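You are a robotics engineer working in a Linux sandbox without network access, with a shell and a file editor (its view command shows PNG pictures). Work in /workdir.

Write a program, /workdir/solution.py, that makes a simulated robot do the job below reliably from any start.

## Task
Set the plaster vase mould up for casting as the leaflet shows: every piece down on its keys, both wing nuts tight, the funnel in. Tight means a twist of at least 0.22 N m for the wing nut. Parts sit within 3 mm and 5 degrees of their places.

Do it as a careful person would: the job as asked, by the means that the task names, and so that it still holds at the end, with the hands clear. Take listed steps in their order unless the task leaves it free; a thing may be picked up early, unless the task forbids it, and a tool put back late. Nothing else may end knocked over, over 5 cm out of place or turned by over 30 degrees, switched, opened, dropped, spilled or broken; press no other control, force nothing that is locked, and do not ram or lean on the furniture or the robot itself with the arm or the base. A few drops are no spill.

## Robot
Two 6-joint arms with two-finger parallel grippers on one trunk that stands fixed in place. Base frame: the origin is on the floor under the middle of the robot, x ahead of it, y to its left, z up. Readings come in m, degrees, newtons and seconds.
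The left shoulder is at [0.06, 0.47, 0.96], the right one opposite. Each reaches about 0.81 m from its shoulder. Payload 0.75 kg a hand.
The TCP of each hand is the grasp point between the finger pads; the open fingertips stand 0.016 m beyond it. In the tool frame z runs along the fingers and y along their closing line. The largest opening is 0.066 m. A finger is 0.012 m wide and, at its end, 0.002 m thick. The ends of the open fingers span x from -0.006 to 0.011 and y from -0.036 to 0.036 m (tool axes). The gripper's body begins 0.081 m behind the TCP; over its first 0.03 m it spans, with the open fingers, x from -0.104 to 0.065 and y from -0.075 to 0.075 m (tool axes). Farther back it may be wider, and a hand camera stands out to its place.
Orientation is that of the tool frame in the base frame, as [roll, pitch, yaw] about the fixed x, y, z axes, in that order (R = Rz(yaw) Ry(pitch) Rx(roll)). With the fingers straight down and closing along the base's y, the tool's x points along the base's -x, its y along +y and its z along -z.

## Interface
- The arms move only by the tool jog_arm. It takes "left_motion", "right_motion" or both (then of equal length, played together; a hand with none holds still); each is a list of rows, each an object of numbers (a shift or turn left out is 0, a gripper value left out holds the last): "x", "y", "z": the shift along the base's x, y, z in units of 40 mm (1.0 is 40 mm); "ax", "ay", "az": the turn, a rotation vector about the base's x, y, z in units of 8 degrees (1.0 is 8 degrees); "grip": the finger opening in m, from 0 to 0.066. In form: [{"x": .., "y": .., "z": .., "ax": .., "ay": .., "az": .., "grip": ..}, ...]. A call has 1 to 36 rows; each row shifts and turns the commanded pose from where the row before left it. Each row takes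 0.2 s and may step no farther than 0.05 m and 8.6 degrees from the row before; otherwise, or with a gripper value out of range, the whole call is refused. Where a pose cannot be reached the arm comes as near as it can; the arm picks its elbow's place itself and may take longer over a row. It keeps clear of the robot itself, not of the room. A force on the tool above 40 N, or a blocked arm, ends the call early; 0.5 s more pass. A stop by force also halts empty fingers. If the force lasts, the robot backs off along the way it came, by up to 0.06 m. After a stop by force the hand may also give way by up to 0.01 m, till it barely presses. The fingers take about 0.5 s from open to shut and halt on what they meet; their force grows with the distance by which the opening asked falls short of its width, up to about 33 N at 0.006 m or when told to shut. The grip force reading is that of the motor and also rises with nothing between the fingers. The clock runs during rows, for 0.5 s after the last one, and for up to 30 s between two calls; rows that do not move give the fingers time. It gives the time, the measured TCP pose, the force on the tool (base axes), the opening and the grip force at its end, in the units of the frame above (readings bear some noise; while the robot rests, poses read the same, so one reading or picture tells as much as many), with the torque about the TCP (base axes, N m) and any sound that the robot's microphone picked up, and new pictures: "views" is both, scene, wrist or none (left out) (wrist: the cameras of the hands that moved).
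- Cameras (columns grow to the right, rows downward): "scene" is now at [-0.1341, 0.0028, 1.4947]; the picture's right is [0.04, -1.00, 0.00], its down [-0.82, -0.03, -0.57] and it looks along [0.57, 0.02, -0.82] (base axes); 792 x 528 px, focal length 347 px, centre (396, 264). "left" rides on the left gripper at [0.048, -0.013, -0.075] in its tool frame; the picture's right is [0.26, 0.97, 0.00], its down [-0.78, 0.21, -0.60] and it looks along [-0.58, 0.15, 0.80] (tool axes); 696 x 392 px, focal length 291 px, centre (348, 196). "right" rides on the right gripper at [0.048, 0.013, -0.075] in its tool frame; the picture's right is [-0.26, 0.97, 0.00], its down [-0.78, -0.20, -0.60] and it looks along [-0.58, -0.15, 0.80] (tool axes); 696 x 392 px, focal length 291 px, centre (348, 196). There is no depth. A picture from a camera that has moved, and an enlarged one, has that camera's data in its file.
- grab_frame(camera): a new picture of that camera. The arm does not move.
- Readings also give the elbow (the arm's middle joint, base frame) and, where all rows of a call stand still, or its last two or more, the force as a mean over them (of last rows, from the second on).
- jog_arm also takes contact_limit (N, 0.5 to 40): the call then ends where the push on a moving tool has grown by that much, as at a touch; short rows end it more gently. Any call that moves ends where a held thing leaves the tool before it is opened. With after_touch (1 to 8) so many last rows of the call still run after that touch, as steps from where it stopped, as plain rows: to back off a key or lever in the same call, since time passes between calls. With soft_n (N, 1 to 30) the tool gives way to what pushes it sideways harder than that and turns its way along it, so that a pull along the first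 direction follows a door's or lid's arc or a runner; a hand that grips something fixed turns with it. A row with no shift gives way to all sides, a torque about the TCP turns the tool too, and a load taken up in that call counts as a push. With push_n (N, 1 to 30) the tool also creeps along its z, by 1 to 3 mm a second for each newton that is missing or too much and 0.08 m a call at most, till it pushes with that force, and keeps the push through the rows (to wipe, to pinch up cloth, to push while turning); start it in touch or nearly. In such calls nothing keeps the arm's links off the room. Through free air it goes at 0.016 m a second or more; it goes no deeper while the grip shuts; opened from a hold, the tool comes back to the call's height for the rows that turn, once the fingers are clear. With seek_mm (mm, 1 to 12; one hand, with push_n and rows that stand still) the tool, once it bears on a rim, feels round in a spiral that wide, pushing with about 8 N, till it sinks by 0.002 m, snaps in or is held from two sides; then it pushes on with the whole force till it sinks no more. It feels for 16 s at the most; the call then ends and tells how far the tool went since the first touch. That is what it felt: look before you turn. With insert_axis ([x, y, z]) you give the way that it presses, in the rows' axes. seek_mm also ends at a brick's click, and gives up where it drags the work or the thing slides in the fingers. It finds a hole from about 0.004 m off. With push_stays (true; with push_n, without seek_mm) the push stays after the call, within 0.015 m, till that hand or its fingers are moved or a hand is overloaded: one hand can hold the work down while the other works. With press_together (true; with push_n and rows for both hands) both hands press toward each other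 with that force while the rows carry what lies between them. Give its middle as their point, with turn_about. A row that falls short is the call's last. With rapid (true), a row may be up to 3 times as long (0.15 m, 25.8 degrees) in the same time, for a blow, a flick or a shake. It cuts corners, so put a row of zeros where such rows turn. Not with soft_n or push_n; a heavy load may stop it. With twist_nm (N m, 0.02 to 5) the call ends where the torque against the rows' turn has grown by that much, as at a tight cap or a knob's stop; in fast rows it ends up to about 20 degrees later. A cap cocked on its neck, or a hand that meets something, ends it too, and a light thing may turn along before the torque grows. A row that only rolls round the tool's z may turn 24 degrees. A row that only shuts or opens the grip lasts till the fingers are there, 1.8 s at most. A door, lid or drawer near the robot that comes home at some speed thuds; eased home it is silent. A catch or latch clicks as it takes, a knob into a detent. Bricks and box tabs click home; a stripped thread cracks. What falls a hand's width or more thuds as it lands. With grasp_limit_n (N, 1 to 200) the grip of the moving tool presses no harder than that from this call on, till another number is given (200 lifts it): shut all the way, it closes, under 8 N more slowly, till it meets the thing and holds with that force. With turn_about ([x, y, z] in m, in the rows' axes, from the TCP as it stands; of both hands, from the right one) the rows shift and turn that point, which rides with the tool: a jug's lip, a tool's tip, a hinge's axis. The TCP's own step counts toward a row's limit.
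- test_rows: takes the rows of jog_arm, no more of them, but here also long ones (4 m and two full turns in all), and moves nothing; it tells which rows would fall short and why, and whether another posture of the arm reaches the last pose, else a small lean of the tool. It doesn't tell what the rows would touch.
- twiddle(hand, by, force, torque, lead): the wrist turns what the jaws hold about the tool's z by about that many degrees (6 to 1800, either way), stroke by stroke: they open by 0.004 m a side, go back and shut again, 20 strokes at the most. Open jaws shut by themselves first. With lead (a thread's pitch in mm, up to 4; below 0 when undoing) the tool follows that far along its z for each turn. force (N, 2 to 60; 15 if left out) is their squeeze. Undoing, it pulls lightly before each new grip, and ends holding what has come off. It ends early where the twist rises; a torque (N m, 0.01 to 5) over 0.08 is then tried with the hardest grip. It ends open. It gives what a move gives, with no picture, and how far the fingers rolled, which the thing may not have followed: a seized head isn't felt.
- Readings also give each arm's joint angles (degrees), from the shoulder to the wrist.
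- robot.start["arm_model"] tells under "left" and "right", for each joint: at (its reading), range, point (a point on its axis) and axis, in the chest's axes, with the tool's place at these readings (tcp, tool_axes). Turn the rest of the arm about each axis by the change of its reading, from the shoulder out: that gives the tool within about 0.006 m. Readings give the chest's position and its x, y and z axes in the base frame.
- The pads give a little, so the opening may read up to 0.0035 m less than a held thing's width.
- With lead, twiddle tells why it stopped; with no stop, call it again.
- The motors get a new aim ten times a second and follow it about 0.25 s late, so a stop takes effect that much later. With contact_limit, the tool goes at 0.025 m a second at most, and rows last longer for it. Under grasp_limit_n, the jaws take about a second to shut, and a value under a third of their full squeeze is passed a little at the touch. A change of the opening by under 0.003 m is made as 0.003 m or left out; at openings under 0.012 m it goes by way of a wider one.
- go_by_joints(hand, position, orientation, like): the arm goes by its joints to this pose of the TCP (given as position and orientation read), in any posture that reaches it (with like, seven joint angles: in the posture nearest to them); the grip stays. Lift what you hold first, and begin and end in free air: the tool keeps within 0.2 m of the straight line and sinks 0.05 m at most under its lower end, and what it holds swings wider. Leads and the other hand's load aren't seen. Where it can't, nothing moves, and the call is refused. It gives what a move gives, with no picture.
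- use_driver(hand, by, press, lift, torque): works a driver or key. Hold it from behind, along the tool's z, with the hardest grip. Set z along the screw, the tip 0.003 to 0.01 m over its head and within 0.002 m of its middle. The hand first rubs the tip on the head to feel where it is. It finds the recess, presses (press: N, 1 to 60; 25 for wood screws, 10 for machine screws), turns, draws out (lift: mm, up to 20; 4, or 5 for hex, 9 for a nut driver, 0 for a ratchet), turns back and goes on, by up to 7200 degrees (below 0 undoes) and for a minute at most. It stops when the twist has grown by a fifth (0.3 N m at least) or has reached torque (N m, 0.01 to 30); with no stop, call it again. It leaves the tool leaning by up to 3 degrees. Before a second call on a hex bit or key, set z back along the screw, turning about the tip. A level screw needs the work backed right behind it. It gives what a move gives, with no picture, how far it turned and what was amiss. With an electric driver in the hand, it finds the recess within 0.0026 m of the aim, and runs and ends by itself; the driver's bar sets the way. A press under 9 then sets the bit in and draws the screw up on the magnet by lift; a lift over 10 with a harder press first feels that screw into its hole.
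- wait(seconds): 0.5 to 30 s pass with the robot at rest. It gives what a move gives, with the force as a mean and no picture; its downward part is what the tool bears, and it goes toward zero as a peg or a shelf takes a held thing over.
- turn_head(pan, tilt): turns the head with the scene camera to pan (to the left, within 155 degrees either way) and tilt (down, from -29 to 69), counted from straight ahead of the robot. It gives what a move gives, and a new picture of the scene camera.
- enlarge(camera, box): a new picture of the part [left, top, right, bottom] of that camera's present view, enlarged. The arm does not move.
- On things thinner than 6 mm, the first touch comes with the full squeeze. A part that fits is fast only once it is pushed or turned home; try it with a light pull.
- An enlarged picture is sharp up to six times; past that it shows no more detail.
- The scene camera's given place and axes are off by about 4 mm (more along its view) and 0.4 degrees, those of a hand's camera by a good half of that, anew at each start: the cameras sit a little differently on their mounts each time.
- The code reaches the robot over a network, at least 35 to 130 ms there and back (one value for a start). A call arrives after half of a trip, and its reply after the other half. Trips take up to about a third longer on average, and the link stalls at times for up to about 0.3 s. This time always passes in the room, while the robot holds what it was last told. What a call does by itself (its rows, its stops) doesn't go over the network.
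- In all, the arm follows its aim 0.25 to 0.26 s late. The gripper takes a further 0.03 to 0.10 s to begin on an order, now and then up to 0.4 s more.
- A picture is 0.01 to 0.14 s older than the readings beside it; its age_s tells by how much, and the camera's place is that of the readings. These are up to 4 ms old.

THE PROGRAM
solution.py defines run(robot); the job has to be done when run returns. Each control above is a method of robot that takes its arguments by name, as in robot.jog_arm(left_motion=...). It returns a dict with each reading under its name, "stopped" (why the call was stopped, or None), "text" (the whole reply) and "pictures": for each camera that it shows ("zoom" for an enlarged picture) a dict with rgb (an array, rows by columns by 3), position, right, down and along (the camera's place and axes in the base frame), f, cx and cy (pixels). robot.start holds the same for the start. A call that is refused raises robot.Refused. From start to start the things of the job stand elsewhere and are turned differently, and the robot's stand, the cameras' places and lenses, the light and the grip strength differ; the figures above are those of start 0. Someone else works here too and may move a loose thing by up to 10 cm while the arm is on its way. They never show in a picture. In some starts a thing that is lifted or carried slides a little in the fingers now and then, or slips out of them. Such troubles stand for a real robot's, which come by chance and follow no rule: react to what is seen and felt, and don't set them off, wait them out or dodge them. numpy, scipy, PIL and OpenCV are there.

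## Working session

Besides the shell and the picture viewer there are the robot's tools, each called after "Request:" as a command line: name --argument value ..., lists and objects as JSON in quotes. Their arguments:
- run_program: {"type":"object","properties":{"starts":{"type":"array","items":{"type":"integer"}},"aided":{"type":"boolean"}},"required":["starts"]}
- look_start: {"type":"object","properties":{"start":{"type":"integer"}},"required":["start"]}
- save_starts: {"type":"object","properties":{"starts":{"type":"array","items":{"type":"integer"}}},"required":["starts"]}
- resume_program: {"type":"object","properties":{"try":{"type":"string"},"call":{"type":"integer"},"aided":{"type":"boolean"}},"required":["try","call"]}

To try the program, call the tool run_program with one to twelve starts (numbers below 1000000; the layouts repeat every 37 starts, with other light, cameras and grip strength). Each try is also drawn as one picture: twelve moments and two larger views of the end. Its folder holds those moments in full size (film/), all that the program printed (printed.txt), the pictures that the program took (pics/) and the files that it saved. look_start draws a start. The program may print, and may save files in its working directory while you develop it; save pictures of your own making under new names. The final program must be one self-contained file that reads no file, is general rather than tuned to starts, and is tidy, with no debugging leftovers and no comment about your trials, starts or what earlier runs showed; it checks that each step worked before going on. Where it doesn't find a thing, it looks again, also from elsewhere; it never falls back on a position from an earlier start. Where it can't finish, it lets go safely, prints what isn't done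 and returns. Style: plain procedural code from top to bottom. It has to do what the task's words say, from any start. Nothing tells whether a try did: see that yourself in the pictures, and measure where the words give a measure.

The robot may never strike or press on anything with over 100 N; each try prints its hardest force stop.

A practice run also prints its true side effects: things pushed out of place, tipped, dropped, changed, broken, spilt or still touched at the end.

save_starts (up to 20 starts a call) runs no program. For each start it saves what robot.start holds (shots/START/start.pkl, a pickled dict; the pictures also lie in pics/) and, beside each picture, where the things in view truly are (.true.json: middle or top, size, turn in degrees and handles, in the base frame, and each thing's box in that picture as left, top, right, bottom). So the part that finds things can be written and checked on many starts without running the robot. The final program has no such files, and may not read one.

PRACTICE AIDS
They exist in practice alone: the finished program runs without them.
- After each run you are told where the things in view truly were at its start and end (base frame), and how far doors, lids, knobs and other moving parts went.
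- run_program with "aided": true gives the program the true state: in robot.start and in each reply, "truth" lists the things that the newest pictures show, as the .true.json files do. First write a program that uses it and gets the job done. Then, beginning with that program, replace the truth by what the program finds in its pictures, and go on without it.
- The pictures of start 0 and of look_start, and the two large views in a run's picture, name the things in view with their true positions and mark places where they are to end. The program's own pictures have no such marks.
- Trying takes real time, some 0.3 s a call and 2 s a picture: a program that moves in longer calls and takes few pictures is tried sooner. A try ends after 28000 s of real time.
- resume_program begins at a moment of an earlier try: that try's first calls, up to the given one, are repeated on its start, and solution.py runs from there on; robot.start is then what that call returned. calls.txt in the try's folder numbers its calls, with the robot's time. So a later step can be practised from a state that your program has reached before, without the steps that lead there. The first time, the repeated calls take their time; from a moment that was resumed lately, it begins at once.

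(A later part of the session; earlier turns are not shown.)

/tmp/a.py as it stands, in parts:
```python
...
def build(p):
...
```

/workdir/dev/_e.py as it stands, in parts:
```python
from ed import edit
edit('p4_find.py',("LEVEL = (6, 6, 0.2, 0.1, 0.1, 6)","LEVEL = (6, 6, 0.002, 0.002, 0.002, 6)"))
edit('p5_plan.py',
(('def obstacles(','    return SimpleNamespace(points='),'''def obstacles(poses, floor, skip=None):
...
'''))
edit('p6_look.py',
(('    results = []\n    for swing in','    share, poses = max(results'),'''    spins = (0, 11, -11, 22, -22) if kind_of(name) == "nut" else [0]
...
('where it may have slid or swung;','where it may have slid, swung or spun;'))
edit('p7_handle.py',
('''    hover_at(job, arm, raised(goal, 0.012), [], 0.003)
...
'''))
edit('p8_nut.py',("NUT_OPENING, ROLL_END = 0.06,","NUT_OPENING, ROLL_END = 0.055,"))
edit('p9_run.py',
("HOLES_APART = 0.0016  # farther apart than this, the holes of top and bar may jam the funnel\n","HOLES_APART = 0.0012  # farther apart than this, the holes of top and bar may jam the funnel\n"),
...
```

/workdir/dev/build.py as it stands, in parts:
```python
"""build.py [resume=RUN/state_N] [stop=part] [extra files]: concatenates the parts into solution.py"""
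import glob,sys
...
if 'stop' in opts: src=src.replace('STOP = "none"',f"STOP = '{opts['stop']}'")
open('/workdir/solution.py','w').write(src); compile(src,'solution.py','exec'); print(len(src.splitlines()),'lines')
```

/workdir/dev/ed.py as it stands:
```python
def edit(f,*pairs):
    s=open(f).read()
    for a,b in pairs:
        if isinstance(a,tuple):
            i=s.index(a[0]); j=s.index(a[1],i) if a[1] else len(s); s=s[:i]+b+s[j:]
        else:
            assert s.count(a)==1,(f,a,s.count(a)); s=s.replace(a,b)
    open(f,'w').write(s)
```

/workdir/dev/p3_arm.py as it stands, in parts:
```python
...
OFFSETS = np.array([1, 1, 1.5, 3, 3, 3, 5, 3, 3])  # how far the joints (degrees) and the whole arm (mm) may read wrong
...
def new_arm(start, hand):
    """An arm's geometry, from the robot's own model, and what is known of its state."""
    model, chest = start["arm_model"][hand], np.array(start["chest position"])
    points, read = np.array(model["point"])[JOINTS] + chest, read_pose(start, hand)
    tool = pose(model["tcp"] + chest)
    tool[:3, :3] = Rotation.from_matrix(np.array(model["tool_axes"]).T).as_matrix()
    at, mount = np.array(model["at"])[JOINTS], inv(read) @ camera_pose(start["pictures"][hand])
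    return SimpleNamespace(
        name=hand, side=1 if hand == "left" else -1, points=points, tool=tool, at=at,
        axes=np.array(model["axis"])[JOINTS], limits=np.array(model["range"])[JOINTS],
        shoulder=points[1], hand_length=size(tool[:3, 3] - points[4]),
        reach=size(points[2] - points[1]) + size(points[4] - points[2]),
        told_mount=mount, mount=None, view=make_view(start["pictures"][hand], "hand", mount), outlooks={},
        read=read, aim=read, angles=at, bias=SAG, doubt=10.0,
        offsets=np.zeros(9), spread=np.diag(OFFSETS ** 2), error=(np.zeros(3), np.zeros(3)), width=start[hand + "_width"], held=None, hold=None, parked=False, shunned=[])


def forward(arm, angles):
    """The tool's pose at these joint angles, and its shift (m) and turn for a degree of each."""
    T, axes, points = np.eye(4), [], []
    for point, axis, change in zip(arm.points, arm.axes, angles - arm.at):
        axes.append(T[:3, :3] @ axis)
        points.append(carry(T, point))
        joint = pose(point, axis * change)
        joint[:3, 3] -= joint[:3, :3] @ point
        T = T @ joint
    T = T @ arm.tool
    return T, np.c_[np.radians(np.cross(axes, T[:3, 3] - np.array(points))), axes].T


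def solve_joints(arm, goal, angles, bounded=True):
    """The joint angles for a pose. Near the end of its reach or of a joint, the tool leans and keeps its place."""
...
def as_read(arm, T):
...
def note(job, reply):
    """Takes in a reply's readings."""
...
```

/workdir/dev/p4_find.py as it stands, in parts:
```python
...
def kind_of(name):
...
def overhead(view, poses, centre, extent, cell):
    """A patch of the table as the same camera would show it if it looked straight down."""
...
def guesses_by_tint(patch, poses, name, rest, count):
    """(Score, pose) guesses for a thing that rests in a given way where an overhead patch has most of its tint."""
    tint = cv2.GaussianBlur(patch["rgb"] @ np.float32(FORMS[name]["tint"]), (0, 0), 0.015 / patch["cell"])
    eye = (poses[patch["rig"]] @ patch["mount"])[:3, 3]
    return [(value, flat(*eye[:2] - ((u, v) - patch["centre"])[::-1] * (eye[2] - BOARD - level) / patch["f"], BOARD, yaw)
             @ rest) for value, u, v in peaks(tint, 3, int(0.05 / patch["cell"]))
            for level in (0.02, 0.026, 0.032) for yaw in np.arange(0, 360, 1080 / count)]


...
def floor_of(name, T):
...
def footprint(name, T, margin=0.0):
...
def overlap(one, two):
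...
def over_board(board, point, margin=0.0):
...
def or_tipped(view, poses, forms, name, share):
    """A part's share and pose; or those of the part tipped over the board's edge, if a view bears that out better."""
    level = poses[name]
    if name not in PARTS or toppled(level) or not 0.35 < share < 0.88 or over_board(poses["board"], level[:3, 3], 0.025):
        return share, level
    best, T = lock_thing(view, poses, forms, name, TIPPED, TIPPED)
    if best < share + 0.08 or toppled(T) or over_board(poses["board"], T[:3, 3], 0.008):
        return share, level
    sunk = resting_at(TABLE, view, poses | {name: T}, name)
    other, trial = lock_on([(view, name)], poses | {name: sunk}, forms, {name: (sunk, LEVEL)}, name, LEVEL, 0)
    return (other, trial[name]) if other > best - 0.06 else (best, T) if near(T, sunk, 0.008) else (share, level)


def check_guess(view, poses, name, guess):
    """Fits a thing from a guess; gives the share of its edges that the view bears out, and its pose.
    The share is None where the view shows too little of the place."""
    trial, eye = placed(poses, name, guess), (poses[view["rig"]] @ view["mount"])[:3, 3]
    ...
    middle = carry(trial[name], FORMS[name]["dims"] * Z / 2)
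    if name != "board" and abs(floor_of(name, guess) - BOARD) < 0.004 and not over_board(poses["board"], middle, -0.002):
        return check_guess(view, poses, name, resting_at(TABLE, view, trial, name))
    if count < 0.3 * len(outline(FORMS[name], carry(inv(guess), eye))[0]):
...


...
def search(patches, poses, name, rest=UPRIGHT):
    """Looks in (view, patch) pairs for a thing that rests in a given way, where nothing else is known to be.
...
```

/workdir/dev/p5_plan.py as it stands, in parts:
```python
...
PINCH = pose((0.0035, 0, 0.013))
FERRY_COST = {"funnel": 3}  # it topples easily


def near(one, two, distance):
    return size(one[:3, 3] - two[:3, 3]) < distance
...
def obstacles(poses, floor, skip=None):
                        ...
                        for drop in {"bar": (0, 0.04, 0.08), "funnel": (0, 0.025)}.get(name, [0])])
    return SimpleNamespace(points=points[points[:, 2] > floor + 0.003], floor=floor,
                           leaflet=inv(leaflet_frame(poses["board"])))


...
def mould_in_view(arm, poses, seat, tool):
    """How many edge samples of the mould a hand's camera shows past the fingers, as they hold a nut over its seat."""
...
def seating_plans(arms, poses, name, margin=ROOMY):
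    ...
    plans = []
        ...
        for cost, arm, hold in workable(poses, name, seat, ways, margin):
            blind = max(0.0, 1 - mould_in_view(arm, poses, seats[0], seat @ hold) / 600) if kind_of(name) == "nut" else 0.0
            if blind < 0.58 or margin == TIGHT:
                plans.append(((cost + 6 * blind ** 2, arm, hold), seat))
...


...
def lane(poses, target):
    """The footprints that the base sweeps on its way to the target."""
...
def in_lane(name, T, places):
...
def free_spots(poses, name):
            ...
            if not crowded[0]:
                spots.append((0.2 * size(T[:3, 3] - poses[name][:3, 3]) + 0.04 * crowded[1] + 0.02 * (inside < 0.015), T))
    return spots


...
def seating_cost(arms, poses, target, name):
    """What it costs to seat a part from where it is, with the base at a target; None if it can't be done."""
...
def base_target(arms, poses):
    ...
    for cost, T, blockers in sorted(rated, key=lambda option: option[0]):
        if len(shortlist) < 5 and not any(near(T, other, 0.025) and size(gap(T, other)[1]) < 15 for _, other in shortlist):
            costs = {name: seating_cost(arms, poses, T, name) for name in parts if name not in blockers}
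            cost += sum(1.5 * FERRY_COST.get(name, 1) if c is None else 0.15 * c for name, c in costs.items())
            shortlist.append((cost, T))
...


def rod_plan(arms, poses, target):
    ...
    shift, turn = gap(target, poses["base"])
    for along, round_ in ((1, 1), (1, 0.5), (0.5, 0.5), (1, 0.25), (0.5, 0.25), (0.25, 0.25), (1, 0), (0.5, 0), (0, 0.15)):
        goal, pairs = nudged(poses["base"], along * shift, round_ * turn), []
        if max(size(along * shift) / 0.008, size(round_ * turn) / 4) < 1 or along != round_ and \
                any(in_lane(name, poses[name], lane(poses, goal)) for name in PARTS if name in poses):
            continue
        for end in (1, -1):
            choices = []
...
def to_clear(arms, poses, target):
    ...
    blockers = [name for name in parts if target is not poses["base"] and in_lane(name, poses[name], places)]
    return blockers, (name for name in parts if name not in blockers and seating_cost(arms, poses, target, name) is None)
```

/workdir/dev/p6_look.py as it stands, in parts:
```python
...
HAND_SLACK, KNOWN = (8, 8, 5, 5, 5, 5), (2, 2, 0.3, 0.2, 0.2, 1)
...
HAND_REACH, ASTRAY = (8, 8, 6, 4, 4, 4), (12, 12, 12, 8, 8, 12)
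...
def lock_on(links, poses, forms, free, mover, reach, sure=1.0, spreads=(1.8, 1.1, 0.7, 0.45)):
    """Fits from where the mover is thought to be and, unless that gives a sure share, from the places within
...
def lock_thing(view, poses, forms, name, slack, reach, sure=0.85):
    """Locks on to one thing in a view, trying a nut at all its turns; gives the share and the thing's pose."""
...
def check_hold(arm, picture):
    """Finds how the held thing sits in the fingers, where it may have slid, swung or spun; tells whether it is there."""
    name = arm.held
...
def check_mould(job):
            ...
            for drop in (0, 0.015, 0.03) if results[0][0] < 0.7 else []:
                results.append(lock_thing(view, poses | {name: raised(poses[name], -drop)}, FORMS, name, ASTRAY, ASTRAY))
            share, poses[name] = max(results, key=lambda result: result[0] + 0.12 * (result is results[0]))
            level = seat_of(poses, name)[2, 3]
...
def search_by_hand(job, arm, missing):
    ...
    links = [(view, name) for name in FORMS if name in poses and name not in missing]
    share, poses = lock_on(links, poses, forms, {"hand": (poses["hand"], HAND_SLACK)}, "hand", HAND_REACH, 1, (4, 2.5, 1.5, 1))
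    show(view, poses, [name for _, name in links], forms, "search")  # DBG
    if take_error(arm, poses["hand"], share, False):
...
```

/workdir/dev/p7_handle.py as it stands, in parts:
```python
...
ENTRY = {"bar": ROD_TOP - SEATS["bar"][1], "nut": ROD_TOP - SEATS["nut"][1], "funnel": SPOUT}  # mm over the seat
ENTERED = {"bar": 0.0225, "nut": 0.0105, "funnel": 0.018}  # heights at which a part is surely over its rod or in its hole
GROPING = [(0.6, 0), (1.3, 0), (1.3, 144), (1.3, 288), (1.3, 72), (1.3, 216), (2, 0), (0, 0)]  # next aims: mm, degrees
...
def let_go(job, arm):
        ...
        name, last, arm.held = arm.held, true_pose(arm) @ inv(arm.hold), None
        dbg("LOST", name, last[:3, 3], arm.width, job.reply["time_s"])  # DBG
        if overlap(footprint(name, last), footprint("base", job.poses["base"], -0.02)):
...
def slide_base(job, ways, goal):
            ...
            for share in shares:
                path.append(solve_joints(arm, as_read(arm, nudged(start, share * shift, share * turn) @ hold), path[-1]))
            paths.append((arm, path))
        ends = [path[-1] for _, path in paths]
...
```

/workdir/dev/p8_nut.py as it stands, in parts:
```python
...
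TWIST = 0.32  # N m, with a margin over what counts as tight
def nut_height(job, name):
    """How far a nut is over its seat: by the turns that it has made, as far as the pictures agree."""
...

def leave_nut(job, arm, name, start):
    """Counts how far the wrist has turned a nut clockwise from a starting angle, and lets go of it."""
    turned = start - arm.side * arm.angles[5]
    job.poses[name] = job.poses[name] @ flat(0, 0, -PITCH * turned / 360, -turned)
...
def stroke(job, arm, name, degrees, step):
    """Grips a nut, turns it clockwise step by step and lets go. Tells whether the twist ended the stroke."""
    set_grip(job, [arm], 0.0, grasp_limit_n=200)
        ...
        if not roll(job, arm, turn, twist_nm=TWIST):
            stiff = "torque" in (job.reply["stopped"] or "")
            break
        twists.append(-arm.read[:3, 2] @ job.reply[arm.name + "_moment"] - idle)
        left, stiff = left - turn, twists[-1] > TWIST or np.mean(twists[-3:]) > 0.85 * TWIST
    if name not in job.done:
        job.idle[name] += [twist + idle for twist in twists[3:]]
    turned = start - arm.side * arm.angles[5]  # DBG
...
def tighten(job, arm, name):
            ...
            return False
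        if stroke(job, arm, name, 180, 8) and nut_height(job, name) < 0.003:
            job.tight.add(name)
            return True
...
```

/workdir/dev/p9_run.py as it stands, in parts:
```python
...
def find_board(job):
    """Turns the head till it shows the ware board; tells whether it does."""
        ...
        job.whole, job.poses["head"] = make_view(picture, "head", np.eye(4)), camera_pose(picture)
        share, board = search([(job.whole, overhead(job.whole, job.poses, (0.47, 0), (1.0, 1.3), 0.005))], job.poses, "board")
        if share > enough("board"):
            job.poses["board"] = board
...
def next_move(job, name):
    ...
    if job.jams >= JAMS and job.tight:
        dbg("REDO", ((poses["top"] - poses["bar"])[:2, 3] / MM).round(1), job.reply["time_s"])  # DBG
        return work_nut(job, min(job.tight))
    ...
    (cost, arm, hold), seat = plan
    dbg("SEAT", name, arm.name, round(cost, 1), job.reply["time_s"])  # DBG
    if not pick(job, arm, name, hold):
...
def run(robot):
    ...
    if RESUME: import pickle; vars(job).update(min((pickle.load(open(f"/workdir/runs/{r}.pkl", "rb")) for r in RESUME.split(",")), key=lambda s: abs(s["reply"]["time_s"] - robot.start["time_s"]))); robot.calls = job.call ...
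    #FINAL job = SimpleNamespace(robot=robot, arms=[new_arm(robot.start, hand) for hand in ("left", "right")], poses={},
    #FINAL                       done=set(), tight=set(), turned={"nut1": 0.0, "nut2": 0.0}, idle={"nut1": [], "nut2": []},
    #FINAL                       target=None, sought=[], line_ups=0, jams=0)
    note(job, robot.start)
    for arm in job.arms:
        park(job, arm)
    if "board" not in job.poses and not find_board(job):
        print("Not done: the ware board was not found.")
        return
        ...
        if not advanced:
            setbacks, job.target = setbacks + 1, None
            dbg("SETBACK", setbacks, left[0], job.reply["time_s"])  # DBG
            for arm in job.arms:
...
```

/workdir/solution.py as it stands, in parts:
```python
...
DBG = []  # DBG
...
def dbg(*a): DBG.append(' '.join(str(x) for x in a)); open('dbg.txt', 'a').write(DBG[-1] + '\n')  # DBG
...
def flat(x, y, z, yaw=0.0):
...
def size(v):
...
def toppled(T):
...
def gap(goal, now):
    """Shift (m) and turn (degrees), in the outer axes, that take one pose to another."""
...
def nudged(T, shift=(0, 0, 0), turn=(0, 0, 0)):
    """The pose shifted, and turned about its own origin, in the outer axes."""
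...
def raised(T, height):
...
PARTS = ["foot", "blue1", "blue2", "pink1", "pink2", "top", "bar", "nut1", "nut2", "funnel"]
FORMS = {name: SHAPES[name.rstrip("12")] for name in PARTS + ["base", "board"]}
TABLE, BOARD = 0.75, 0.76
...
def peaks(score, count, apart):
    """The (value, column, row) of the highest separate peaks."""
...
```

```bash
cd /workdir/dev; cp -r /workdir/dev /workdir/dev_bak9; python3 - <<'EOF'
from ed import edit
edit('p3_arm.py',
('''        offsets=np.zeros(9), spread=np.diag(OFFSETS ** 2), error=(np.zeros(3), np.zeros(3)), width=start[hand + "_width"], held=None, hold=None, parked=False, shunned=[])''',
'''        offsets=np.zeros(9), spread=np.diag(OFFSETS ** 2), error=(np.zeros(3), np.zeros(3)),
        width=start[hand + "_width"], held=None, hold=None, parked=False, shunned=[])'''))
edit('p4_find.py',
('''    return [(value, flat(*eye[:2] - ((u, v) - patch["centre"])[::-1] * (eye[2] - BOARD - level) / patch["f"], BOARD, yaw)
             @ rest) for value, u, v in peaks(tint, 3, int(0.05 / patch["cell"]))
''','''    slants = [(value, (patch["centre"] - (u, v))[::-1] / patch["f"])
              for value, u, v in peaks(tint, 3, int(0.05 / patch["cell"]))]
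    return [(value, flat(*eye[:2] + slant * (eye[2] - BOARD - level), BOARD, yaw) @ rest) for value, slant in slants
'''),
('''    if name not in PARTS or toppled(level) or not 0.35 < share < 0.88 or over_board(poses["board"], level[:3, 3], 0.025):
''','''    if (name not in PARTS or toppled(level) or not 0.35 < share < 0.88
            or over_board(poses["board"], level[:3, 3], 0.025)):
'''),
('''    if name != "board" and abs(floor_of(name, guess) - BOARD) < 0.004 and not over_board(poses["board"], middle, -0.002):
''','''    if (name != "board" and abs(floor_of(name, guess) - BOARD) < 0.004
            and not over_board(poses["board"], middle, -0.002)):
'''),
('''        if (behind[0] < 0.06 or abs(behind[1]) > 0.3) and len(checks) < count and \\
                not any(overlap(footprint(name, T, -0.005), place) for place in taken):
''','''        if ((behind[0] < 0.06 or abs(behind[1]) > 0.3) and len(checks) < count
                and not any(overlap(footprint(name, T, -0.005), place) for place in taken)):
'''))
edit('p5_plan.py',
('''            blind = max(0.0, 1 - mould_in_view(arm, poses, seats[0], seat @ hold) / 600) if kind_of(name) == "nut" else 0.0
''','''            blind = 0.0
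            if kind_of(name) == "nut":
                blind = max(0.0, 1 - mould_in_view(arm, poses, seats[0], seat @ hold) / 600)
'''),
('''                spots.append((0.2 * size(T[:3, 3] - poses[name][:3, 3]) + 0.04 * crowded[1] + 0.02 * (inside < 0.015), T))
''','''                cost = 0.2 * size(T[:3, 3] - poses[name][:3, 3]) + 0.04 * crowded[1] + 0.02 * (inside < 0.015)
                spots.append((cost, T))
'''),
('''        if len(shortlist) < 5 and not any(near(T, other, 0.025) and size(gap(T, other)[1]) < 15 for _, other in shortlist):
''','''        if len(shortlist) < 5 and not any(near(T, other, 0.025) and size(gap(T, other)[1]) < 15
                                          for _, other in shortlist):
'''),
('''    for along, round_ in ((1, 1), (1, 0.5), (0.5, 0.5), (1, 0.25), (0.5, 0.25), (0.25, 0.25), (1, 0), (0.5, 0), (0, 0.15)):
        goal, pairs = nudged(poses["base"], along * shift, round_ * turn), []
        if max(size(along * shift) / 0.008, size(round_ * turn) / 4) < 1 or along != round_ and \\
                any(in_lane(name, poses[name], lane(poses, goal)) for name in PARTS if name in poses):
            continue
''','''    for along, about in SLIDE_SHARES:
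        goal, pairs = nudged(poses["base"], along * shift, about * turn), []
        if max(size(along * shift) / 0.008, size(about * turn) / 4) < 1:
            continue
        if along != about and any(in_lane(name, poses[name], lane(poses, goal)) for name in PARTS if name in poses):
            continue
'''),
('''FERRY_COST = {"funnel": 3}  # it topples easily
''','''FERRY_COST = {"funnel": 3}  # it topples easily
SLIDE_SHARES = [  # how much of its shift and of its turn the base may make in one go, best first
    (1, 1), (1, 0.5), (0.5, 0.5), (1, 0.25), (0.5, 0.25), (0.25, 0.25), (1, 0), (0.5, 0), (0, 0.15)]
'''),
('''    return blockers, (name for name in parts if name not in blockers and seating_cost(arms, poses, target, name) is None)
''','''    others = [name for name in parts if name not in blockers]
    return blockers, (name for name in others if seating_cost(arms, poses, target, name) is None)
'''),
('''    if np.any(np.abs(angles - arm.limits.mean(axis=1)) > np.ptp(arm.limits, axis=1) / 2 - 2000 * margin) \\
            or angles[4] < 3000 * margin:
''','''    if (np.any(np.abs(angles - arm.limits.mean(axis=1)) > np.ptp(arm.limits, axis=1) / 2 - 2000 * margin)
            or angles[4] < 3000 * margin):
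'''))
edit('p6_look.py',
('''"""Finds how the held thing sits in the fingers, where it may have slid, swung or spun; tells whether it is there."""''',
 '''"""Finds how the held thing sits in the fingers, as it may have slid, swung or spun; tells whether it is there."""'''),
('''                results.append(lock_thing(view, poses | {name: raised(poses[name], -drop)}, FORMS, name, ASTRAY, ASTRAY))
''','''                lower = poses | {name: raised(poses[name], -drop)}
                results.append(lock_thing(view, lower, FORMS, name, ASTRAY, ASTRAY))
'''),
('''    share, poses = lock_on(links, poses, forms, {"hand": (poses["hand"], HAND_SLACK)}, "hand", HAND_REACH, 1, (4, 2.5, 1.5, 1))
''','''    free = {"hand": (poses["hand"], HAND_SLACK)}
    share, poses = lock_on(links, poses, forms, free, "hand", HAND_REACH, 1, (4, 2.5, 1.5, 1))
'''))
edit('p7_handle.py',
('''  # heights at which a part is surely over its rod or in its hole''','''  # at these heights a part is surely on its rod or in its hole'''),
('''                path.append(solve_joints(arm, as_read(arm, nudged(start, share * shift, share * turn) @ hold), path[-1]))
''','''                tool = nudged(start, share * shift, share * turn) @ hold
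                path.append(solve_joints(arm, as_read(arm, tool), path[-1]))
'''),
('''        dbg("LOST", name''','''        print(f"{name} has left the hand.")
        dbg("LOST", name'''))
edit('p8_nut.py',
('''Tells whether the twist ended the stroke."""''','''Gives the twist that ended the stroke, if one did."""'''),
('''            stiff = "torque" in (job.reply["stopped"] or "")
            break
''','''            stiff, twist = "torque" in (job.reply["stopped"] or ""), TWIST
            break
'''),
('''        twists.append(-arm.read[:3, 2] @ job.reply[arm.name + "_moment"] - idle)
        left, stiff = left - turn, twists[-1] > TWIST or np.mean(twists[-3:]) > 0.85 * TWIST
''','''        twist = -arm.read[:3, 2] @ job.reply[arm.name + "_moment"] - idle
        twists.append(twist)
        left, stiff = left - turn, twist > TWIST or np.mean(twists[-3:]) > 0.85 * TWIST
'''),
('''[twist + idle for twist in twists[3:]]''','''[reading + idle for reading in twists[3:]]'''),
('''    leave_nut(job, arm, name, start)
    return stiff
''','''    leave_nut(job, arm, name, start)
    return twist if stiff else None
'''),
('''        if stroke(job, arm, name, 180, 8) and nut_height(job, name) < 0.003:
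''','''        twist = stroke(job, arm, name, 180, 8)
        if twist and nut_height(job, name) < 0.003:
            print(f"{name} is tight, with a twist of {twist:.2f} N m.")
'''))
edit('p9_run.py',
('''        share, board = search([(job.whole, overhead(job.whole, job.poses, (0.47, 0), (1.0, 1.3), 0.005))], job.poses, "board")
''','''        patch = overhead(job.whole, job.poses, (0.47, 0), (1.0, 1.3), 0.005)
        share, board = search([(job.whole, patch)], job.poses, "board")
'''),
('''        dbg("REDO"''','''        print(f"The funnel jams; slackening {min(job.tight)} to line the holes up afresh.")
        dbg("REDO"'''),
('''            setbacks, job.target = setbacks + 1, None
''','''            print(f"A step toward seating {left[0]} has not worked; looking again.")
            setbacks, job.target = setbacks + 1, None
'''),
(('    #FINAL job = ','    note(job, robot.start)'),'''    #FINAL job = SimpleNamespace(robot=robot, arms=[new_arm(robot.start, hand) for hand in ("left", "right")], poses={},
    #FINAL                       done=set(), tight=set(), turned={"nut1": 0.0, "nut2": 0.0}, idle={"nut1": [], "nut2": []},
    #FINAL                       target=None, sought=[], line_ups=0, jams=0)
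'''),
('''    if "board" not in job.poses and not find_board(job):
''','''    if "board" not in job.poses and not find_board(job):  # DBG
    #FINAL if not find_board(job):
'''))
edit('build.py',('''open('/workdir/solution.py','w')''','''if 'final' in opts:
    import re
    src=''.join(l.replace('#FINAL ','') for l in src.splitlines(True) if not l.rstrip().endswith('# DBG'))
    src=re.sub(r'\\n{4,}','\\n\\n\\n',src); src=re.sub(r'\\n+(# -{20})',r'\\n\\n\\n\\1',src)
else: src=src
open('/workdir/solution.py','w')'''))
EOF
python3 build.py final=1; cd /workdir; awk 'length>120 {print FNR": "length}' solution.py; grep -n -E "DBG|dbg|show\(|pickle|open\(|FINAL|RESUME|STOP\b|truth" solution.py; python3 - <<'EOF'
import ast,re,builtins,symtable
src=open('/workdir/solution.py').read(); tree=ast.parse(src)
defs=set()
for n in tree.body:
    if isinstance(n,ast.FunctionDef): defs.add(n.name)
    elif isinstance(n,ast.Assign):
        for t in n.targets:
            for m in ast.walk(t):
                if isinstance(m,ast.Name) and isinstance(m.ctx,ast.Store): defs.add(m.id)
    elif isinstance(n,(ast.Import,ast.ImportFrom)):
        for a in n.names: defs.add(a.asname or a.name)
loads={m.id for m in ast.walk(tree) if isinstance(m,ast.Name) and isinstance(m.ctx,ast.Load)}
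print('unused globals',defs-loads)
def walk(t):
    for s in t.get_symbols():
        if s.is_global() and s.is_referenced() and s.get_name() not in defs and not hasattr(builtins,s.get_name()): print('UNDEFINED',t.get_name(),s.get_name())
    for c in t.get_children(): walk(c)
walk(symtable.symtable(src,'s','exec'))
for f in tree.body:
    if isinstance(f,ast.FunctionDef):
        st={m.id for m in ast.walk(f) if isinstance(m,ast.Name) and isinstance(m.ctx,ast.Store)}|{a.arg for a in f.args.args}
        ld={m.id for m in ast.walk(f) if isinstance(m,ast.Name) and isinstance(m.ctx,ast.Load)}
        if st-ld-{'_'}: print('unused local',f.name,st-ld-{'_'})
for k in re.findall(r'(\w+)=',src[src.index('return SimpleNamespace(\n'):src.index('def forward')]):
    if not re.search(r'\.'+k+r'\b',src): print('unused arm field',k)
EOF
tail -75 solution.py
```

```text
2091 lines
unused globals {'run'}
UNDEFINED top x
UNDEFINED top low
UNDEFINED top high
UNDEFINED top r
UNDEFINED top name
UNDEFINED top kind
unused local next_move {'cost'}
    return None


def still_to_do(job):
    """The parts that are not in place and the nuts that are not tight, in the leaflet's order."""
    slack = [name for name in ("nut2", "nut1") if name in job.done - job.tight]
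    return [name for name in PARTS[:-1] if name not in job.done] + slack + ["funnel"] * ("funnel" not in job.done)


def next_move(job, name):
    """Does the next thing toward seating this part; tells whether it went as planned."""
    poses, arms = job.poses, job.arms
    if job.jams >= JAMS and job.tight:
        print(f"The funnel jams; slackening {min(job.tight)} to line the holes up afresh.")
        return work_nut(job, min(job.tight))
    if job.jams >= JAMS:
        job.jams = job.line_ups = 0
    if on_rod(poses, name):
        if name in job.done and not job.tight and job.line_ups < 3 and top_shift(job)[0] > HOLES_APART:
            for _, arm, hold in workable(poses, "top", poses["top"], all_ways(arms, "top"))[:1]:
                return line_up(job, arm, hold)
        return work_nut(job, name)
    if not job.done:
        if base_margin(arms, poses, poses["base"]) > -0.003:
            job.target = poses["base"]
        elif job.target is None:
            job.target = base_target(arms, poses)
        blockers, stranded = to_clear(arms, poses, job.target)
        cleared = clear(job, itertools.chain(blockers, stranded), job.target)
        if blockers or cleared is not None:
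            return bool(cleared)
        if job.target is not poses["base"]:
            plan = rod_plan(arms, poses, job.target)
            return bool(plan) and slide_base(job, *plan)
    plan = best_plan(poses, name, poses[name], seating_plans(arms, poses, name))
    if not plan:
        cleared = clear(job, [name], poses["base"])
        plan = cleared is None and best_plan(poses, name, poses[name], seating_plans(arms, poses, name, TIGHT), TIGHT)
        if not plan:
            return bool(cleared)
    (cost, arm, hold), seat = plan
    if not pick(job, arm, name, hold):
        return False
    if not put_on(job, arm, seat):
        arm.shunned.append((name, hold))
        return False
    release(job, arm)
    poses[name], job.turned[name] = raised(seat, THREAD * (kind_of(name) == "nut")), 0.0
    return True


def run(robot):
    job = SimpleNamespace(robot=robot, arms=[new_arm(robot.start, hand) for hand in ("left", "right")], poses={},
                          done=set(), tight=set(), turned={"nut1": 0.0, "nut2": 0.0}, idle={"nut1": [], "nut2": []},
                          target=None, sought=[], line_ups=0, jams=0)
    note(job, robot.start)
    for arm in job.arms:
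        park(job, arm)
    if not find_board(job):
        print("Not done: the ware board was not found.")
        return
    setbacks = 0
    for turn in range(ROUNDS + 1):
        missing, left = look_around(job), still_to_do(job)
        if not left or setbacks == SETBACKS or turn == ROUNDS:
            break
        advanced = False
        with contextlib.suppress(robot.Refused):
            advanced = "base" not in missing and left[0] not in missing and next_move(job, left[0])
        if not advanced:
            print(f"A step toward seating {left[0]} has not worked; looking again.")
            setbacks, job.target = setbacks + 1, None
            for arm in job.arms:
                let_go(job, arm)
    print("Not done: " + ", ".join(left) + "." if left else "The mould is set up.")
```

```bash
cd /workdir/dev; python3 - <<'EOF'
from ed import edit
edit('p9_run.py',('(cost, arm, hold), seat = plan','(_, arm, hold), seat = plan'),('round(cost, 1), job.reply','round(plan[0][0], 1), job.reply'))
EOF
python3 /tmp/fs.py 027_start13 025_start118 > /tmp/f1.txt 2>&1 & python3 t_mock.py 14; wait; cat /tmp/f1.txt | cut -c1-220; python3 build.py final=1; cp /workdir/solution.py /workdir/final_v1.py
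```

```text
== 14
nut2 is tight, with a twist of 0.46 N m.
nut1 is tight, with a twist of 0.46 N m.
The mould is set up.
setbacks 0 rounds 23 t 1148
60 s ['SLIDE [0.43 0.02] -90 (array([0.43, 0.02]), -90) 232', 'LINE UP left 2.0 [-3. -0.  0.] 983', 'LINE UP left 2.0 [-3.5 -0.   0. ] 1010', 'LINE UP left 2.0 [-4. -0.  0.] 1036']
027_start13 [] 14 s [4.0] board:0.99 base:0.94 foot:0.89 blue1:0.98 blue2:0.95 pink1:0.97 pink2:0.94 top:0.97 funnel:0.79 bar:0.96 nut1:0.94 nut2:0.9 []
025_start118 [] 20 s [1.1] board:0.91 base:0.92 foot:0.9 blue1:0.98 blue2:0.97 pink1:0.95 pink2:0.95 top:1.0 funnel:0.73 bar:0.94 nut1:0.93 nut2:0.81 []
2091 lines
```

Request:
run_program --starts '[24,25,26,27,28,29,30,31,32,33]'

```text
start 24: the program ran to its end; ended at 1880 s after 987 calls; force stops 0; side effects: none; picture: runs/032_start24/film.png
truly, at the start (base frame, m): mould clamp base middle [0.478, 0.121, 0.834], turned -2.0 degrees; white mould foot middle [0.363, 0.363, 0.772], turned -52.0 degrees; blue mould half middle [0.49, 0.26, 0.781], turned -90.0 degrees; blue mould half middle [0.59, 0.36, 0.781], turned 0.0 degrees; pink mould half middle [0.59, 0.26, 0.781], turned 90.0 degrees; pink mould half middle [0.49, 0.36, 0.781], turned 0.0 degrees; yellow mould top middle [0.337, -0.228, 0.768], turned -75.0 degrees; wooden clamp bar middle [0.325, 0.016, 0.764], turned -90.0 degrees; green slip funnel middle [0.461, -0.083, 0.786], turned 54.0 degrees; wing nut middle [0.608, -0.001, 0.77], turned 126.0 degrees; wing nut middle [0.513, 0.012, 0.77], turned -151.0 degrees; mould ware board middle [0.49, 0.08, 0.763], turned -90.0 degrees
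truly, at the end (base frame, m): mould clamp base middle [0.424, 0.141, 0.834], turned 19.0 degrees; white mould foot middle [0.425, 0.141, 0.786], turned 19.0 degrees; blue mould half middle [0.398, 0.133, 0.813], turned -161.0 degrees; blue mould half middle [0.451, 0.151, 0.813], turned 19.0 degrees; pink mould half middle [0.397, 0.133, 0.849], turned -161.0 degrees; pink mould half middle [0.451, 0.151, 0.849], turned 19.0 degrees; yellow mould top middle [0.424, 0.142, 0.872], turned -161.0 degrees; wooden clamp bar middle [0.424, 0.141, 0.886], turned 19.0 degrees; green slip funnel middle [0.424, 0.141, 0.894], turned 23.0 degrees; wing nut middle [0.352, 0.117, 0.902], turned -108.0 degrees; wing nut middle [0.496, 0.165, 0.902], turned 152.0 degrees
A step toward seating foot has not worked; looking again.
A step toward seating foot has not worked; looking again.
A step toward seating foot has not worked; looking again.
A step toward seating foot has not worked; looking again.
A step toward seating pink2 has not worked; looking again.
nut2 is tight, with a twist of 0.38 N m.
nut1 is tight, with a twist of 0.29 N m.
A step toward seating funnel has not worked; looking again.
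The mould is set up.

start 25: the program ran to its end; ended at 1436 s after 876 calls; force stops 0; side effects: none; picture: runs/032_start25/film.png
truly, at the start (base frame, m): mould clamp base middle [0.53, -0.02, 0.834], turned -90.0 degrees; white mould foot middle [0.35, 0.093, 0.772], turned 98.0 degrees; blue mould half middle [0.49, 0.16, 0.781], turned -90.0 degrees; blue mould half middle [0.59, 0.26, 0.781], turned 0.0 degrees; pink mould half middle [0.59, 0.16, 0.781], turned 90.0 degrees; pink mould half middle [0.49, 0.26, 0.781], turned 0.0 degrees; yellow mould top middle [0.511, -0.319, 0.768], turned 148.0 degrees; wooden clamp bar middle [0.352, -0.258, 0.766], turned -66.0 degrees; green slip funnel middle [0.6, -0.186, 0.786], turned 16.0 degrees; wing nut middle [0.478, -0.153, 0.77], turned 149.0 degrees; wing nut middle [0.622, -0.278, 0.77], turned -60.0 degrees; mould ware board middle [0.49, -0.02, 0.763], turned -90.0 degrees
truly, at the end (base frame, m): mould clamp base middle [0.406, 0.011, 0.834], turned -90.0 degrees; white mould foot middle [0.406, 0.01, 0.786], turned 90.0 degrees; blue mould half middle [0.406, -0.017, 0.813], turned -90.0 degrees; blue mould half middle [0.406, 0.039, 0.813], turned 90.0 degrees; pink mould half middle [0.406, 0.039, 0.849], turned 90.0 degrees; pink mould half middle [0.406, -0.017, 0.849], turned -90.0 degrees; yellow mould top middle [0.406, 0.012, 0.872], turned -90.0 degrees; wooden clamp bar middle [0.406, 0.012, 0.886], turned -90.0 degrees; green slip funnel middle [0.406, 0.012, 0.894], turned 29.0 degrees; wing nut middle [0.405, 0.087, 0.902], turned 62.0 degrees; wing nut middle [0.406, -0.065, 0.902], turned -141.0 degrees
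nut2 is tight, with a twist of 0.42 N m.
nut1 is tight, with a twist of 0.31 N m.
The mould is set up.

start 26: the program ran to its end; ended at 1522 s after 868 calls; force stops 0; side effects: none; picture: runs/032_start26/film.png
truly, at the start (base frame, m): mould clamp base middle [0.524, -0.018, 0.834], turned -90.0 degrees; white mould foot middle [0.367, 0.275, 0.772], turned -115.0 degrees; blue mould half middle [0.483, 0.162, 0.781], turned -90.0 degrees; blue mould half middle [0.582, 0.263, 0.781], turned 0.0 degrees; pink mould half middle [0.583, 0.163, 0.781], turned 90.0 degrees; pink mould half middle [0.482, 0.262, 0.781], turned 0.0 degrees; yellow mould top middle [0.572, -0.199, 0.768], turned 82.0 degrees; wooden clamp bar middle [0.371, 0.098, 0.766], turned -86.0 degrees; green slip funnel middle [0.406, -0.141, 0.786], turned -133.0 degrees; wing nut middle [0.308, -0.032, 0.76], turned -138.0 degrees; wing nut middle [0.562, -0.322, 0.77], turned -82.0 degrees; mould ware board middle [0.484, -0.018, 0.763], turned -90.0 degrees
truly, at the end (base frame, m): mould clamp base middle [0.419, 0.009, 0.834], turned -99.0 degrees; white mould foot middle [0.418, 0.009, 0.786], turned -99.0 degrees; blue mould half middle [0.413, -0.019, 0.813], turned -99.0 degrees; blue mould half middle [0.423, 0.037, 0.813], turned 81.0 degrees; pink mould half middle [0.413, -0.019, 0.849], turned -100.0 degrees; pink mould half middle [0.422, 0.037, 0.849], turned 80.0 degrees; yellow mould top middle [0.417, 0.009, 0.872], turned 80.0 degrees; wooden clamp bar middle [0.418, 0.009, 0.886], turned 81.0 degrees; green slip funnel middle [0.418, 0.009, 0.894], turned -133.0 degrees; wing nut middle [0.43, 0.084, 0.902], turned -33.0 degrees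; wing nut middle [0.407, -0.066, 0.902], turned 174.0 degrees
A step toward seating pink2 has not worked; looking again.
nut2 is tight, with a twist of 0.32 N m.
nut1 is tight, with a twist of 0.34 N m.
The mould is set up.

start 27: the program ran to its end; ended at 1605 s after 899 calls; force stops 0; side effects: none; picture: runs/032_start27/film.png
truly, at the start (base frame, m): mould clamp base middle [0.55, -0.034, 0.834], turned 72.0 degrees; white mould foot middle [0.337, 0.209, 0.772], turned 95.0 degrees; blue mould half middle [0.49, 0.16, 0.781], turned -90.0 degrees; blue mould half middle [0.59, 0.26, 0.781], turned 0.0 degrees; pink mould half middle [0.59, 0.16, 0.781], turned 90.0 degrees; pink mould half middle [0.49, 0.26, 0.781], turned 0.0 degrees; yellow mould top middle [0.529, -0.342, 0.768], turned -121.0 degrees; wooden clamp bar middle [0.39, -0.02, 0.766], turned -90.0 degrees; green slip funnel middle [0.663, -0.288, 0.776], turned 175.0 degrees; wing nut middle [0.359, -0.172, 0.77], turned -157.0 degrees; wing nut middle [0.354, -0.306, 0.77], turned -104.0 degrees; mould ware board middle [0.49, -0.02, 0.763], turned -90.0 degrees
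truly, at the end (base frame, m): mould clamp base middle [0.396, 0.006, 0.834], turned 86.0 degrees; white mould foot middle [0.396, 0.006, 0.786], turned -95.0 degrees; blue mould half middle [0.394, -0.022, 0.813], turned -95.0 degrees; blue mould half middle [0.398, 0.034, 0.813], turned 86.0 degrees; pink mould half middle [0.393, -0.023, 0.849], turned -95.0 degrees; pink mould half middle [0.398, 0.033, 0.849], turned 86.0 degrees; yellow mould top middle [0.395, 0.005, 0.872], turned -94.0 degrees; wooden clamp bar middle [0.396, 0.005, 0.886], turned -94.0 degrees; green slip funnel middle [0.395, 0.005, 0.894], turned -131.0 degrees; wing nut middle [0.402, 0.082, 0.902], turned 95.0 degrees; wing nut middle [0.391, -0.07, 0.902], turned -139.0 degrees
A step toward seating blue1 has not worked; looking again.
A step toward seating nut1 has not worked; looking again.
A step toward seating nut1 has not worked; looking again.
nut2 is tight, with a twist of 0.32 N m.
nut1 is tight, with a twist of 0.33 N m.
The mould is set up.

start 28: the program ran to its end; ended at 1374 s after 766 calls; force stops 0; side effects: none; picture: runs/032_start28/film.png
truly, at the start (base frame, m): mould clamp base middle [0.475, 0.037, 0.834], turned 86.0 degrees; white mould foot middle [0.341, 0.347, 0.772], turned -68.0 degrees; blue mould half middle [0.479, 0.26, 0.781], turned -90.0 degrees; blue mould half middle [0.579, 0.361, 0.781], turned 0.0 degrees; pink mould half middle [0.579, 0.261, 0.781], turned 90.0 degrees; pink mould half middle [0.479, 0.361, 0.781], turned 0.0 degrees; yellow mould top middle [0.52, -0.224, 0.768], turned 48.0 degrees; wooden clamp bar middle [0.379, 0.081, 0.766], turned -90.0 degrees; green slip funnel middle [0.392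, -0.248, 0.786], turned 116.0 degrees; wing nut middle [0.581, 0.146, 0.77], turned 171.0 degrees; wing nut middle [0.325, 0.072, 0.77], turned 134.0 degrees; mould ware board middle [0.479, 0.081, 0.763], turned -90.0 degrees
truly, at the end (base frame, m): mould clamp base middle [0.435, 0.026, 0.834], turned 87.0 degrees; white mould foot middle [0.435, 0.026, 0.786], turned -93.0 degrees; blue mould half middle [0.434, -0.002, 0.813], turned -93.0 degrees; blue mould half middle [0.436, 0.054, 0.813], turned 88.0 degrees; pink mould half middle [0.433, -0.002, 0.849], turned -93.0 degrees; pink mould half middle [0.435, 0.054, 0.849], turned 88.0 degrees; yellow mould top middle [0.433, 0.026, 0.872], turned 87.0 degrees; wooden clamp bar middle [0.434, 0.026, 0.886], turned -93.0 degrees; green slip funnel middle [0.434, 0.025, 0.894], turned 141.0 degrees; wing nut middle [0.439, 0.102, 0.902], turned 93.0 degrees; wing nut middle [0.431, -0.05, 0.902], turned 10.0 degrees
nut2 is tight, with a twist of 0.36 N m.
nut1 is tight, with a twist of 0.34 N m.
The mould is set up.

start 29: the program ran to its end; ended at 1389 s after 795 calls; force stops 0; side effects: none; picture: runs/032_start29/film.png
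truly, at the start (base frame, m): mould clamp base middle [0.471, 0.045, 0.834], turned -89.0 degrees; white mould foot middle [0.293, 0.295, 0.772], turned -51.0 degrees; blue mould half middle [0.428, 0.224, 0.781], turned -89.0 degrees; blue mould half middle [0.526, 0.326, 0.781], turned 1.0 degrees; pink mould half middle [0.528, 0.226, 0.781], turned 91.0 degrees; pink mould half middle [0.426, 0.324, 0.781], turned 1.0 degrees; yellow mould top middle [0.445, -0.274, 0.768], turned 142.0 degrees; wooden clamp bar middle [0.317, -0.038, 0.766], turned -117.0 degrees; green slip funnel middle [0.32, -0.238, 0.786], turned -7.0 degrees; wing nut middle [0.327, -0.163, 0.77], turned -102.0 degrees; wing nut middle [0.467, -0.087, 0.77], turned 153.0 degrees; mould ware board middle [0.431, 0.044, 0.763], turned -89.0 degrees
truly, at the end (base frame, m): mould clamp base middle [0.343, 0.031, 0.834], turned -89.0 degrees; white mould foot middle [0.344, 0.03, 0.786], turned -89.0 degrees; blue mould half middle [0.345, 0.002, 0.813], turned -90.0 degrees; blue mould half middle [0.343, 0.059, 0.813], turned 91.0 degrees; pink mould half middle [0.344, 0.002, 0.849], turned -90.0 degrees; pink mould half middle [0.343, 0.059, 0.849], turned 91.0 degrees; yellow mould top middle [0.343, 0.031, 0.872], turned -89.0 degrees; wooden clamp bar middle [0.342, 0.031, 0.886], turned -89.0 degrees; green slip funnel middle [0.343, 0.031, 0.894], turned 38.0 degrees; wing nut middle [0.344, -0.045, 0.902], turned -64.0 degrees; wing nut middle [0.342, 0.107, 0.902], turned 68.0 degrees
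A step toward seating blue1 has not worked; looking again.
nut2 is tight, with a twist of 0.48 N m.
nut1 is tight, with a twist of 0.35 N m.
The mould is set up.

start 30: the program ran to its end; ended at 1947 s after 753 calls; force stops 0; side effects: none; picture: runs/032_start30/film.png
truly, at the start (base frame, m): mould clamp base middle [0.48, 0.03, 0.834], turned -90.0 degrees; white mould foot middle [0.34, 0.23, 0.772], turned -90.0 degrees; blue mould half middle [0.44, 0.21, 0.781], turned -90.0 degrees; blue mould half middle [0.54, 0.31, 0.781], turned 0.0 degrees; pink mould half middle [0.54, 0.21, 0.781], turned 90.0 degrees; pink mould half middle [0.44, 0.31, 0.781], turned 0.0 degrees; yellow mould top middle [0.422, -0.277, 0.768], turned -175.0 degrees; wooden clamp bar middle [0.302, 0.027, 0.766], turned 105.0 degrees; green slip funnel middle [0.413, -0.172, 0.786], turned -74.0 degrees; wing nut middle [0.575, -0.069, 0.77], turned 138.0 degrees; wing nut middle [0.252, -0.196, 0.757], turned -103.0 degrees; mould ware board middle [0.44, 0.03, 0.763], turned -90.0 degrees
truly, at the end (base frame, m): mould clamp base middle [0.428, 0.012, 0.834], turned -89.0 degrees; white mould foot middle [0.429, 0.012, 0.786], turned -90.0 degrees; blue mould half middle [0.43, -0.016, 0.813], turned -90.0 degrees; blue mould half middle [0.429, 0.04, 0.813], turned 91.0 degrees; pink mould half middle [0.431, -0.015, 0.849], turned -89.0 degrees; pink mould half middle [0.43, 0.041, 0.849], turned 91.0 degrees; yellow mould top middle [0.431, 0.013, 0.872], turned -89.0 degrees; wooden clamp bar middle [0.429, 0.011, 0.886], turned 91.0 degrees; green slip funnel middle [0.413, -0.172, 0.786], turned -74.0 degrees; wing nut middle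 [0.429, -0.064, 0.903], turned 65.0 degrees; wing nut middle [0.252, -0.196, 0.757], turned -103.0 degrees
A step toward seating nut2 has not worked; looking again.
A step toward seating nut2 has not worked; looking again.
A step toward seating nut2 has not worked; looking again.
A step toward seating nut2 has not worked; looking again.
A step toward seating nut2 has not worked; looking again.
A step toward seating nut2 has not worked; looking again.
A step toward seating nut2 has not worked; looking again.
A step toward seating nut2 has not worked; looking again.
A step toward seating nut2 has not worked; looking again.
A step toward seating nut2 has not worked; looking again.
A step toward seating nut2 has not worked; looking again.
A step toward seating nut2 has not worked; looking again.
A step toward seating nut2 has not worked; looking again.
A step toward seating nut2 has not worked; looking again.
Not done: nut2, nut1, funnel.

start 31: the program ran to its end; ended at 1241 s after 702 calls; force stops 0; side effects: none; picture: runs/032_start31/film.png
truly, at the start (base frame, m): mould clamp base middle [0.544, 0.066, 0.834], turned 78.0 degrees; white mould foot middle [0.361, 0.257, 0.772], turned -169.0 degrees; blue mould half middle [0.49, 0.26, 0.781], turned -90.0 degrees; blue mould half middle [0.59, 0.36, 0.781], turned 0.0 degrees; pink mould half middle [0.59, 0.26, 0.781], turned 90.0 degrees; pink mould half middle [0.49, 0.36, 0.781], turned 0.0 degrees; yellow mould top middle [0.593, -0.185, 0.768], turned 166.0 degrees; wooden clamp bar middle [0.348, 0.091, 0.766], turned -69.0 degrees; green slip funnel middle [0.412, -0.095, 0.786], turned 122.0 degrees; wing nut middle [0.334, -0.092, 0.77], turned 79.0 degrees; wing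 nut middle [0.352, -0.168, 0.77], turned -1.0 degrees; mould ware board middle [0.49, 0.08, 0.763], turned -90.0 degrees
truly, at the end (base frame, m): mould clamp base middle [0.397, 0.106, 0.834], turned 73.0 degrees; white mould foot middle [0.397, 0.105, 0.786], turned -107.0 degrees; blue mould half middle [0.389, 0.079, 0.813], turned -107.0 degrees; blue mould half middle [0.405, 0.133, 0.813], turned 73.0 degrees; pink mould half middle [0.388, 0.079, 0.849], turned -107.0 degrees; pink mould half middle [0.405, 0.133, 0.849], turned 73.0 degrees; yellow mould top middle [0.397, 0.106, 0.872], turned -107.0 degrees; wooden clamp bar middle [0.397, 0.106, 0.886], turned -107.0 degrees; green slip funnel middle [0.398, 0.106, 0.894], turned 112.0 degrees; wing nut middle [0.419, 0.178, 0.902], turned 83.0 degrees; wing nut middle [0.375, 0.033, 0.902], turned 13.0 degrees
nut2 is tight, with a twist of 0.35 N m.
nut1 is tight, with a twist of 0.39 N m.
The mould is set up.

start 32: the program ran to its end; ended at 1396 s after 729 calls; force stops 0; side effects: none; picture: runs/032_start32/film.png
truly, at the start (base frame, m): mould clamp base middle [0.473, 0.048, 0.834], turned -90.0 degrees; white mould foot middle [0.334, 0.249, 0.772], turned -90.0 degrees; blue mould half middle [0.434, 0.228, 0.781], turned -90.0 degrees; blue mould half middle [0.535, 0.327, 0.781], turned 0.0 degrees; pink mould half middle [0.534, 0.228, 0.781], turned 90.0 degrees; pink mould half middle [0.435, 0.328, 0.781], turned 0.0 degrees; yellow mould top middle [0.406, -0.258, 0.768], turned -72.0 degrees; wooden clamp bar middle [0.331, 0.065, 0.766], turned -105.0 degrees; green slip funnel middle [0.424, -0.111, 0.786], turned -78.0 degrees; wing nut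 middle [0.525, -0.252, 0.77], turned -111.0 degrees; wing nut middle [0.302, -0.098, 0.77], turned -72.0 degrees; mould ware board middle [0.433, 0.048, 0.763], turned -90.0 degrees; mould leaflet middle [0.722, 0.003, 0.883], turned -93.0 degrees
truly, at the end (base frame, m): mould clamp base middle [0.393, 0.048, 0.834], turned -90.0 degrees; white mould foot middle [0.393, 0.048, 0.786], turned -89.0 degrees; blue mould half middle [0.394, 0.02, 0.813], turned -89.0 degrees; blue mould half middle [0.393, 0.076, 0.813], turned 90.0 degrees; pink mould half middle [0.395, 0.02, 0.849], turned -90.0 degrees; pink mould half middle [0.393, 0.077, 0.849], turned 90.0 degrees; yellow mould top middle [0.394, 0.049, 0.872], turned -89.0 degrees; wooden clamp bar middle [0.393, 0.048, 0.886], turned -90.0 degrees; green slip funnel middle [0.424, -0.111, 0.786], turned -78.0 degrees; wing nut middle [0.393, -0.028, 0.903], turned -117.0 degrees; wing nut middle [0.393, 0.124, 0.909], turned 121.0 degrees
A step toward seating nut2 has not worked; looking again.
A step toward seating nut2 has not worked; looking again.
A step toward seating nut2 has not worked; looking again.
A step toward seating nut2 has not worked; looking again.
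A step toward seating nut2 has not worked; looking again.
A step toward seating nut2 has not worked; looking again.
A step toward seating nut2 has not worked; looking again.
A step toward seating nut2 has not worked; looking again.
A step toward seating nut2 has not worked; looking again.
A step toward seating nut2 has not worked; looking again.
A step toward seating nut2 has not worked; looking again.
A step toward seating nut2 has not worked; looking again.
A step toward seating nut2 has not worked; looking again.
A step toward seating nut2 has not worked; looking again.
Not done: nut2, nut1, funnel.

start 33: the program ran to its end; ended at 1425 s after 809 calls; force stops 0; side effects: none; picture: runs/032_start33/film.png
truly, at the start (base frame, m): mould clamp base middle [0.521, 0.01, 0.834], turned -89.0 degrees; white mould foot middle [0.35, 0.319, 0.772], turned -51.0 degrees; blue mould half middle [0.479, 0.19, 0.781], turned -89.0 degrees; blue mould half middle [0.577, 0.291, 0.781], turned 1.0 degrees; pink mould half middle [0.579, 0.191, 0.781], turned 91.0 degrees; pink mould half middle [0.477, 0.29, 0.781], turned 1.0 degrees; yellow mould top middle [0.397, -0.299, 0.768], turned -106.0 degrees; wooden clamp bar middle [0.359, -0.015, 0.766], turned -124.0 degrees; green slip funnel middle [0.335, -0.183, 0.786], turned -102.0 degrees; wing nut middle [0.51, -0.127, 0.77], turned -107.0 degrees; wing nut middle [0.511, -0.257, 0.77], turned 122.0 degrees; mould ware board middle [0.481, 0.01, 0.763], turned -89.0 degrees
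truly, at the end (base frame, m): mould clamp base middle [0.382, 0.01, 0.834], turned -94.0 degrees; white mould foot middle [0.382, 0.01, 0.786], turned -94.0 degrees; blue mould half middle [0.38, -0.018, 0.813], turned -94.0 degrees; blue mould half middle [0.384, 0.038, 0.813], turned 86.0 degrees; pink mould half middle [0.38, -0.019, 0.849], turned -93.0 degrees; pink mould half middle [0.383, 0.038, 0.849], turned 87.0 degrees; yellow mould top middle [0.382, 0.01, 0.872], turned -93.0 degrees; wooden clamp bar middle [0.382, 0.01, 0.886], turned -94.0 degrees; green slip funnel middle [0.382, 0.01, 0.894], turned -116.0 degrees; wing nut middle [0.388, 0.085, 0.902], turned -154.0 degrees; wing nut middle [0.377, -0.066, 0.902], turned -168.0 degrees
nut2 is tight, with a twist of 0.38 N m.
nut1 is tight, with a twist of 0.50 N m.
The mould is set up.
```

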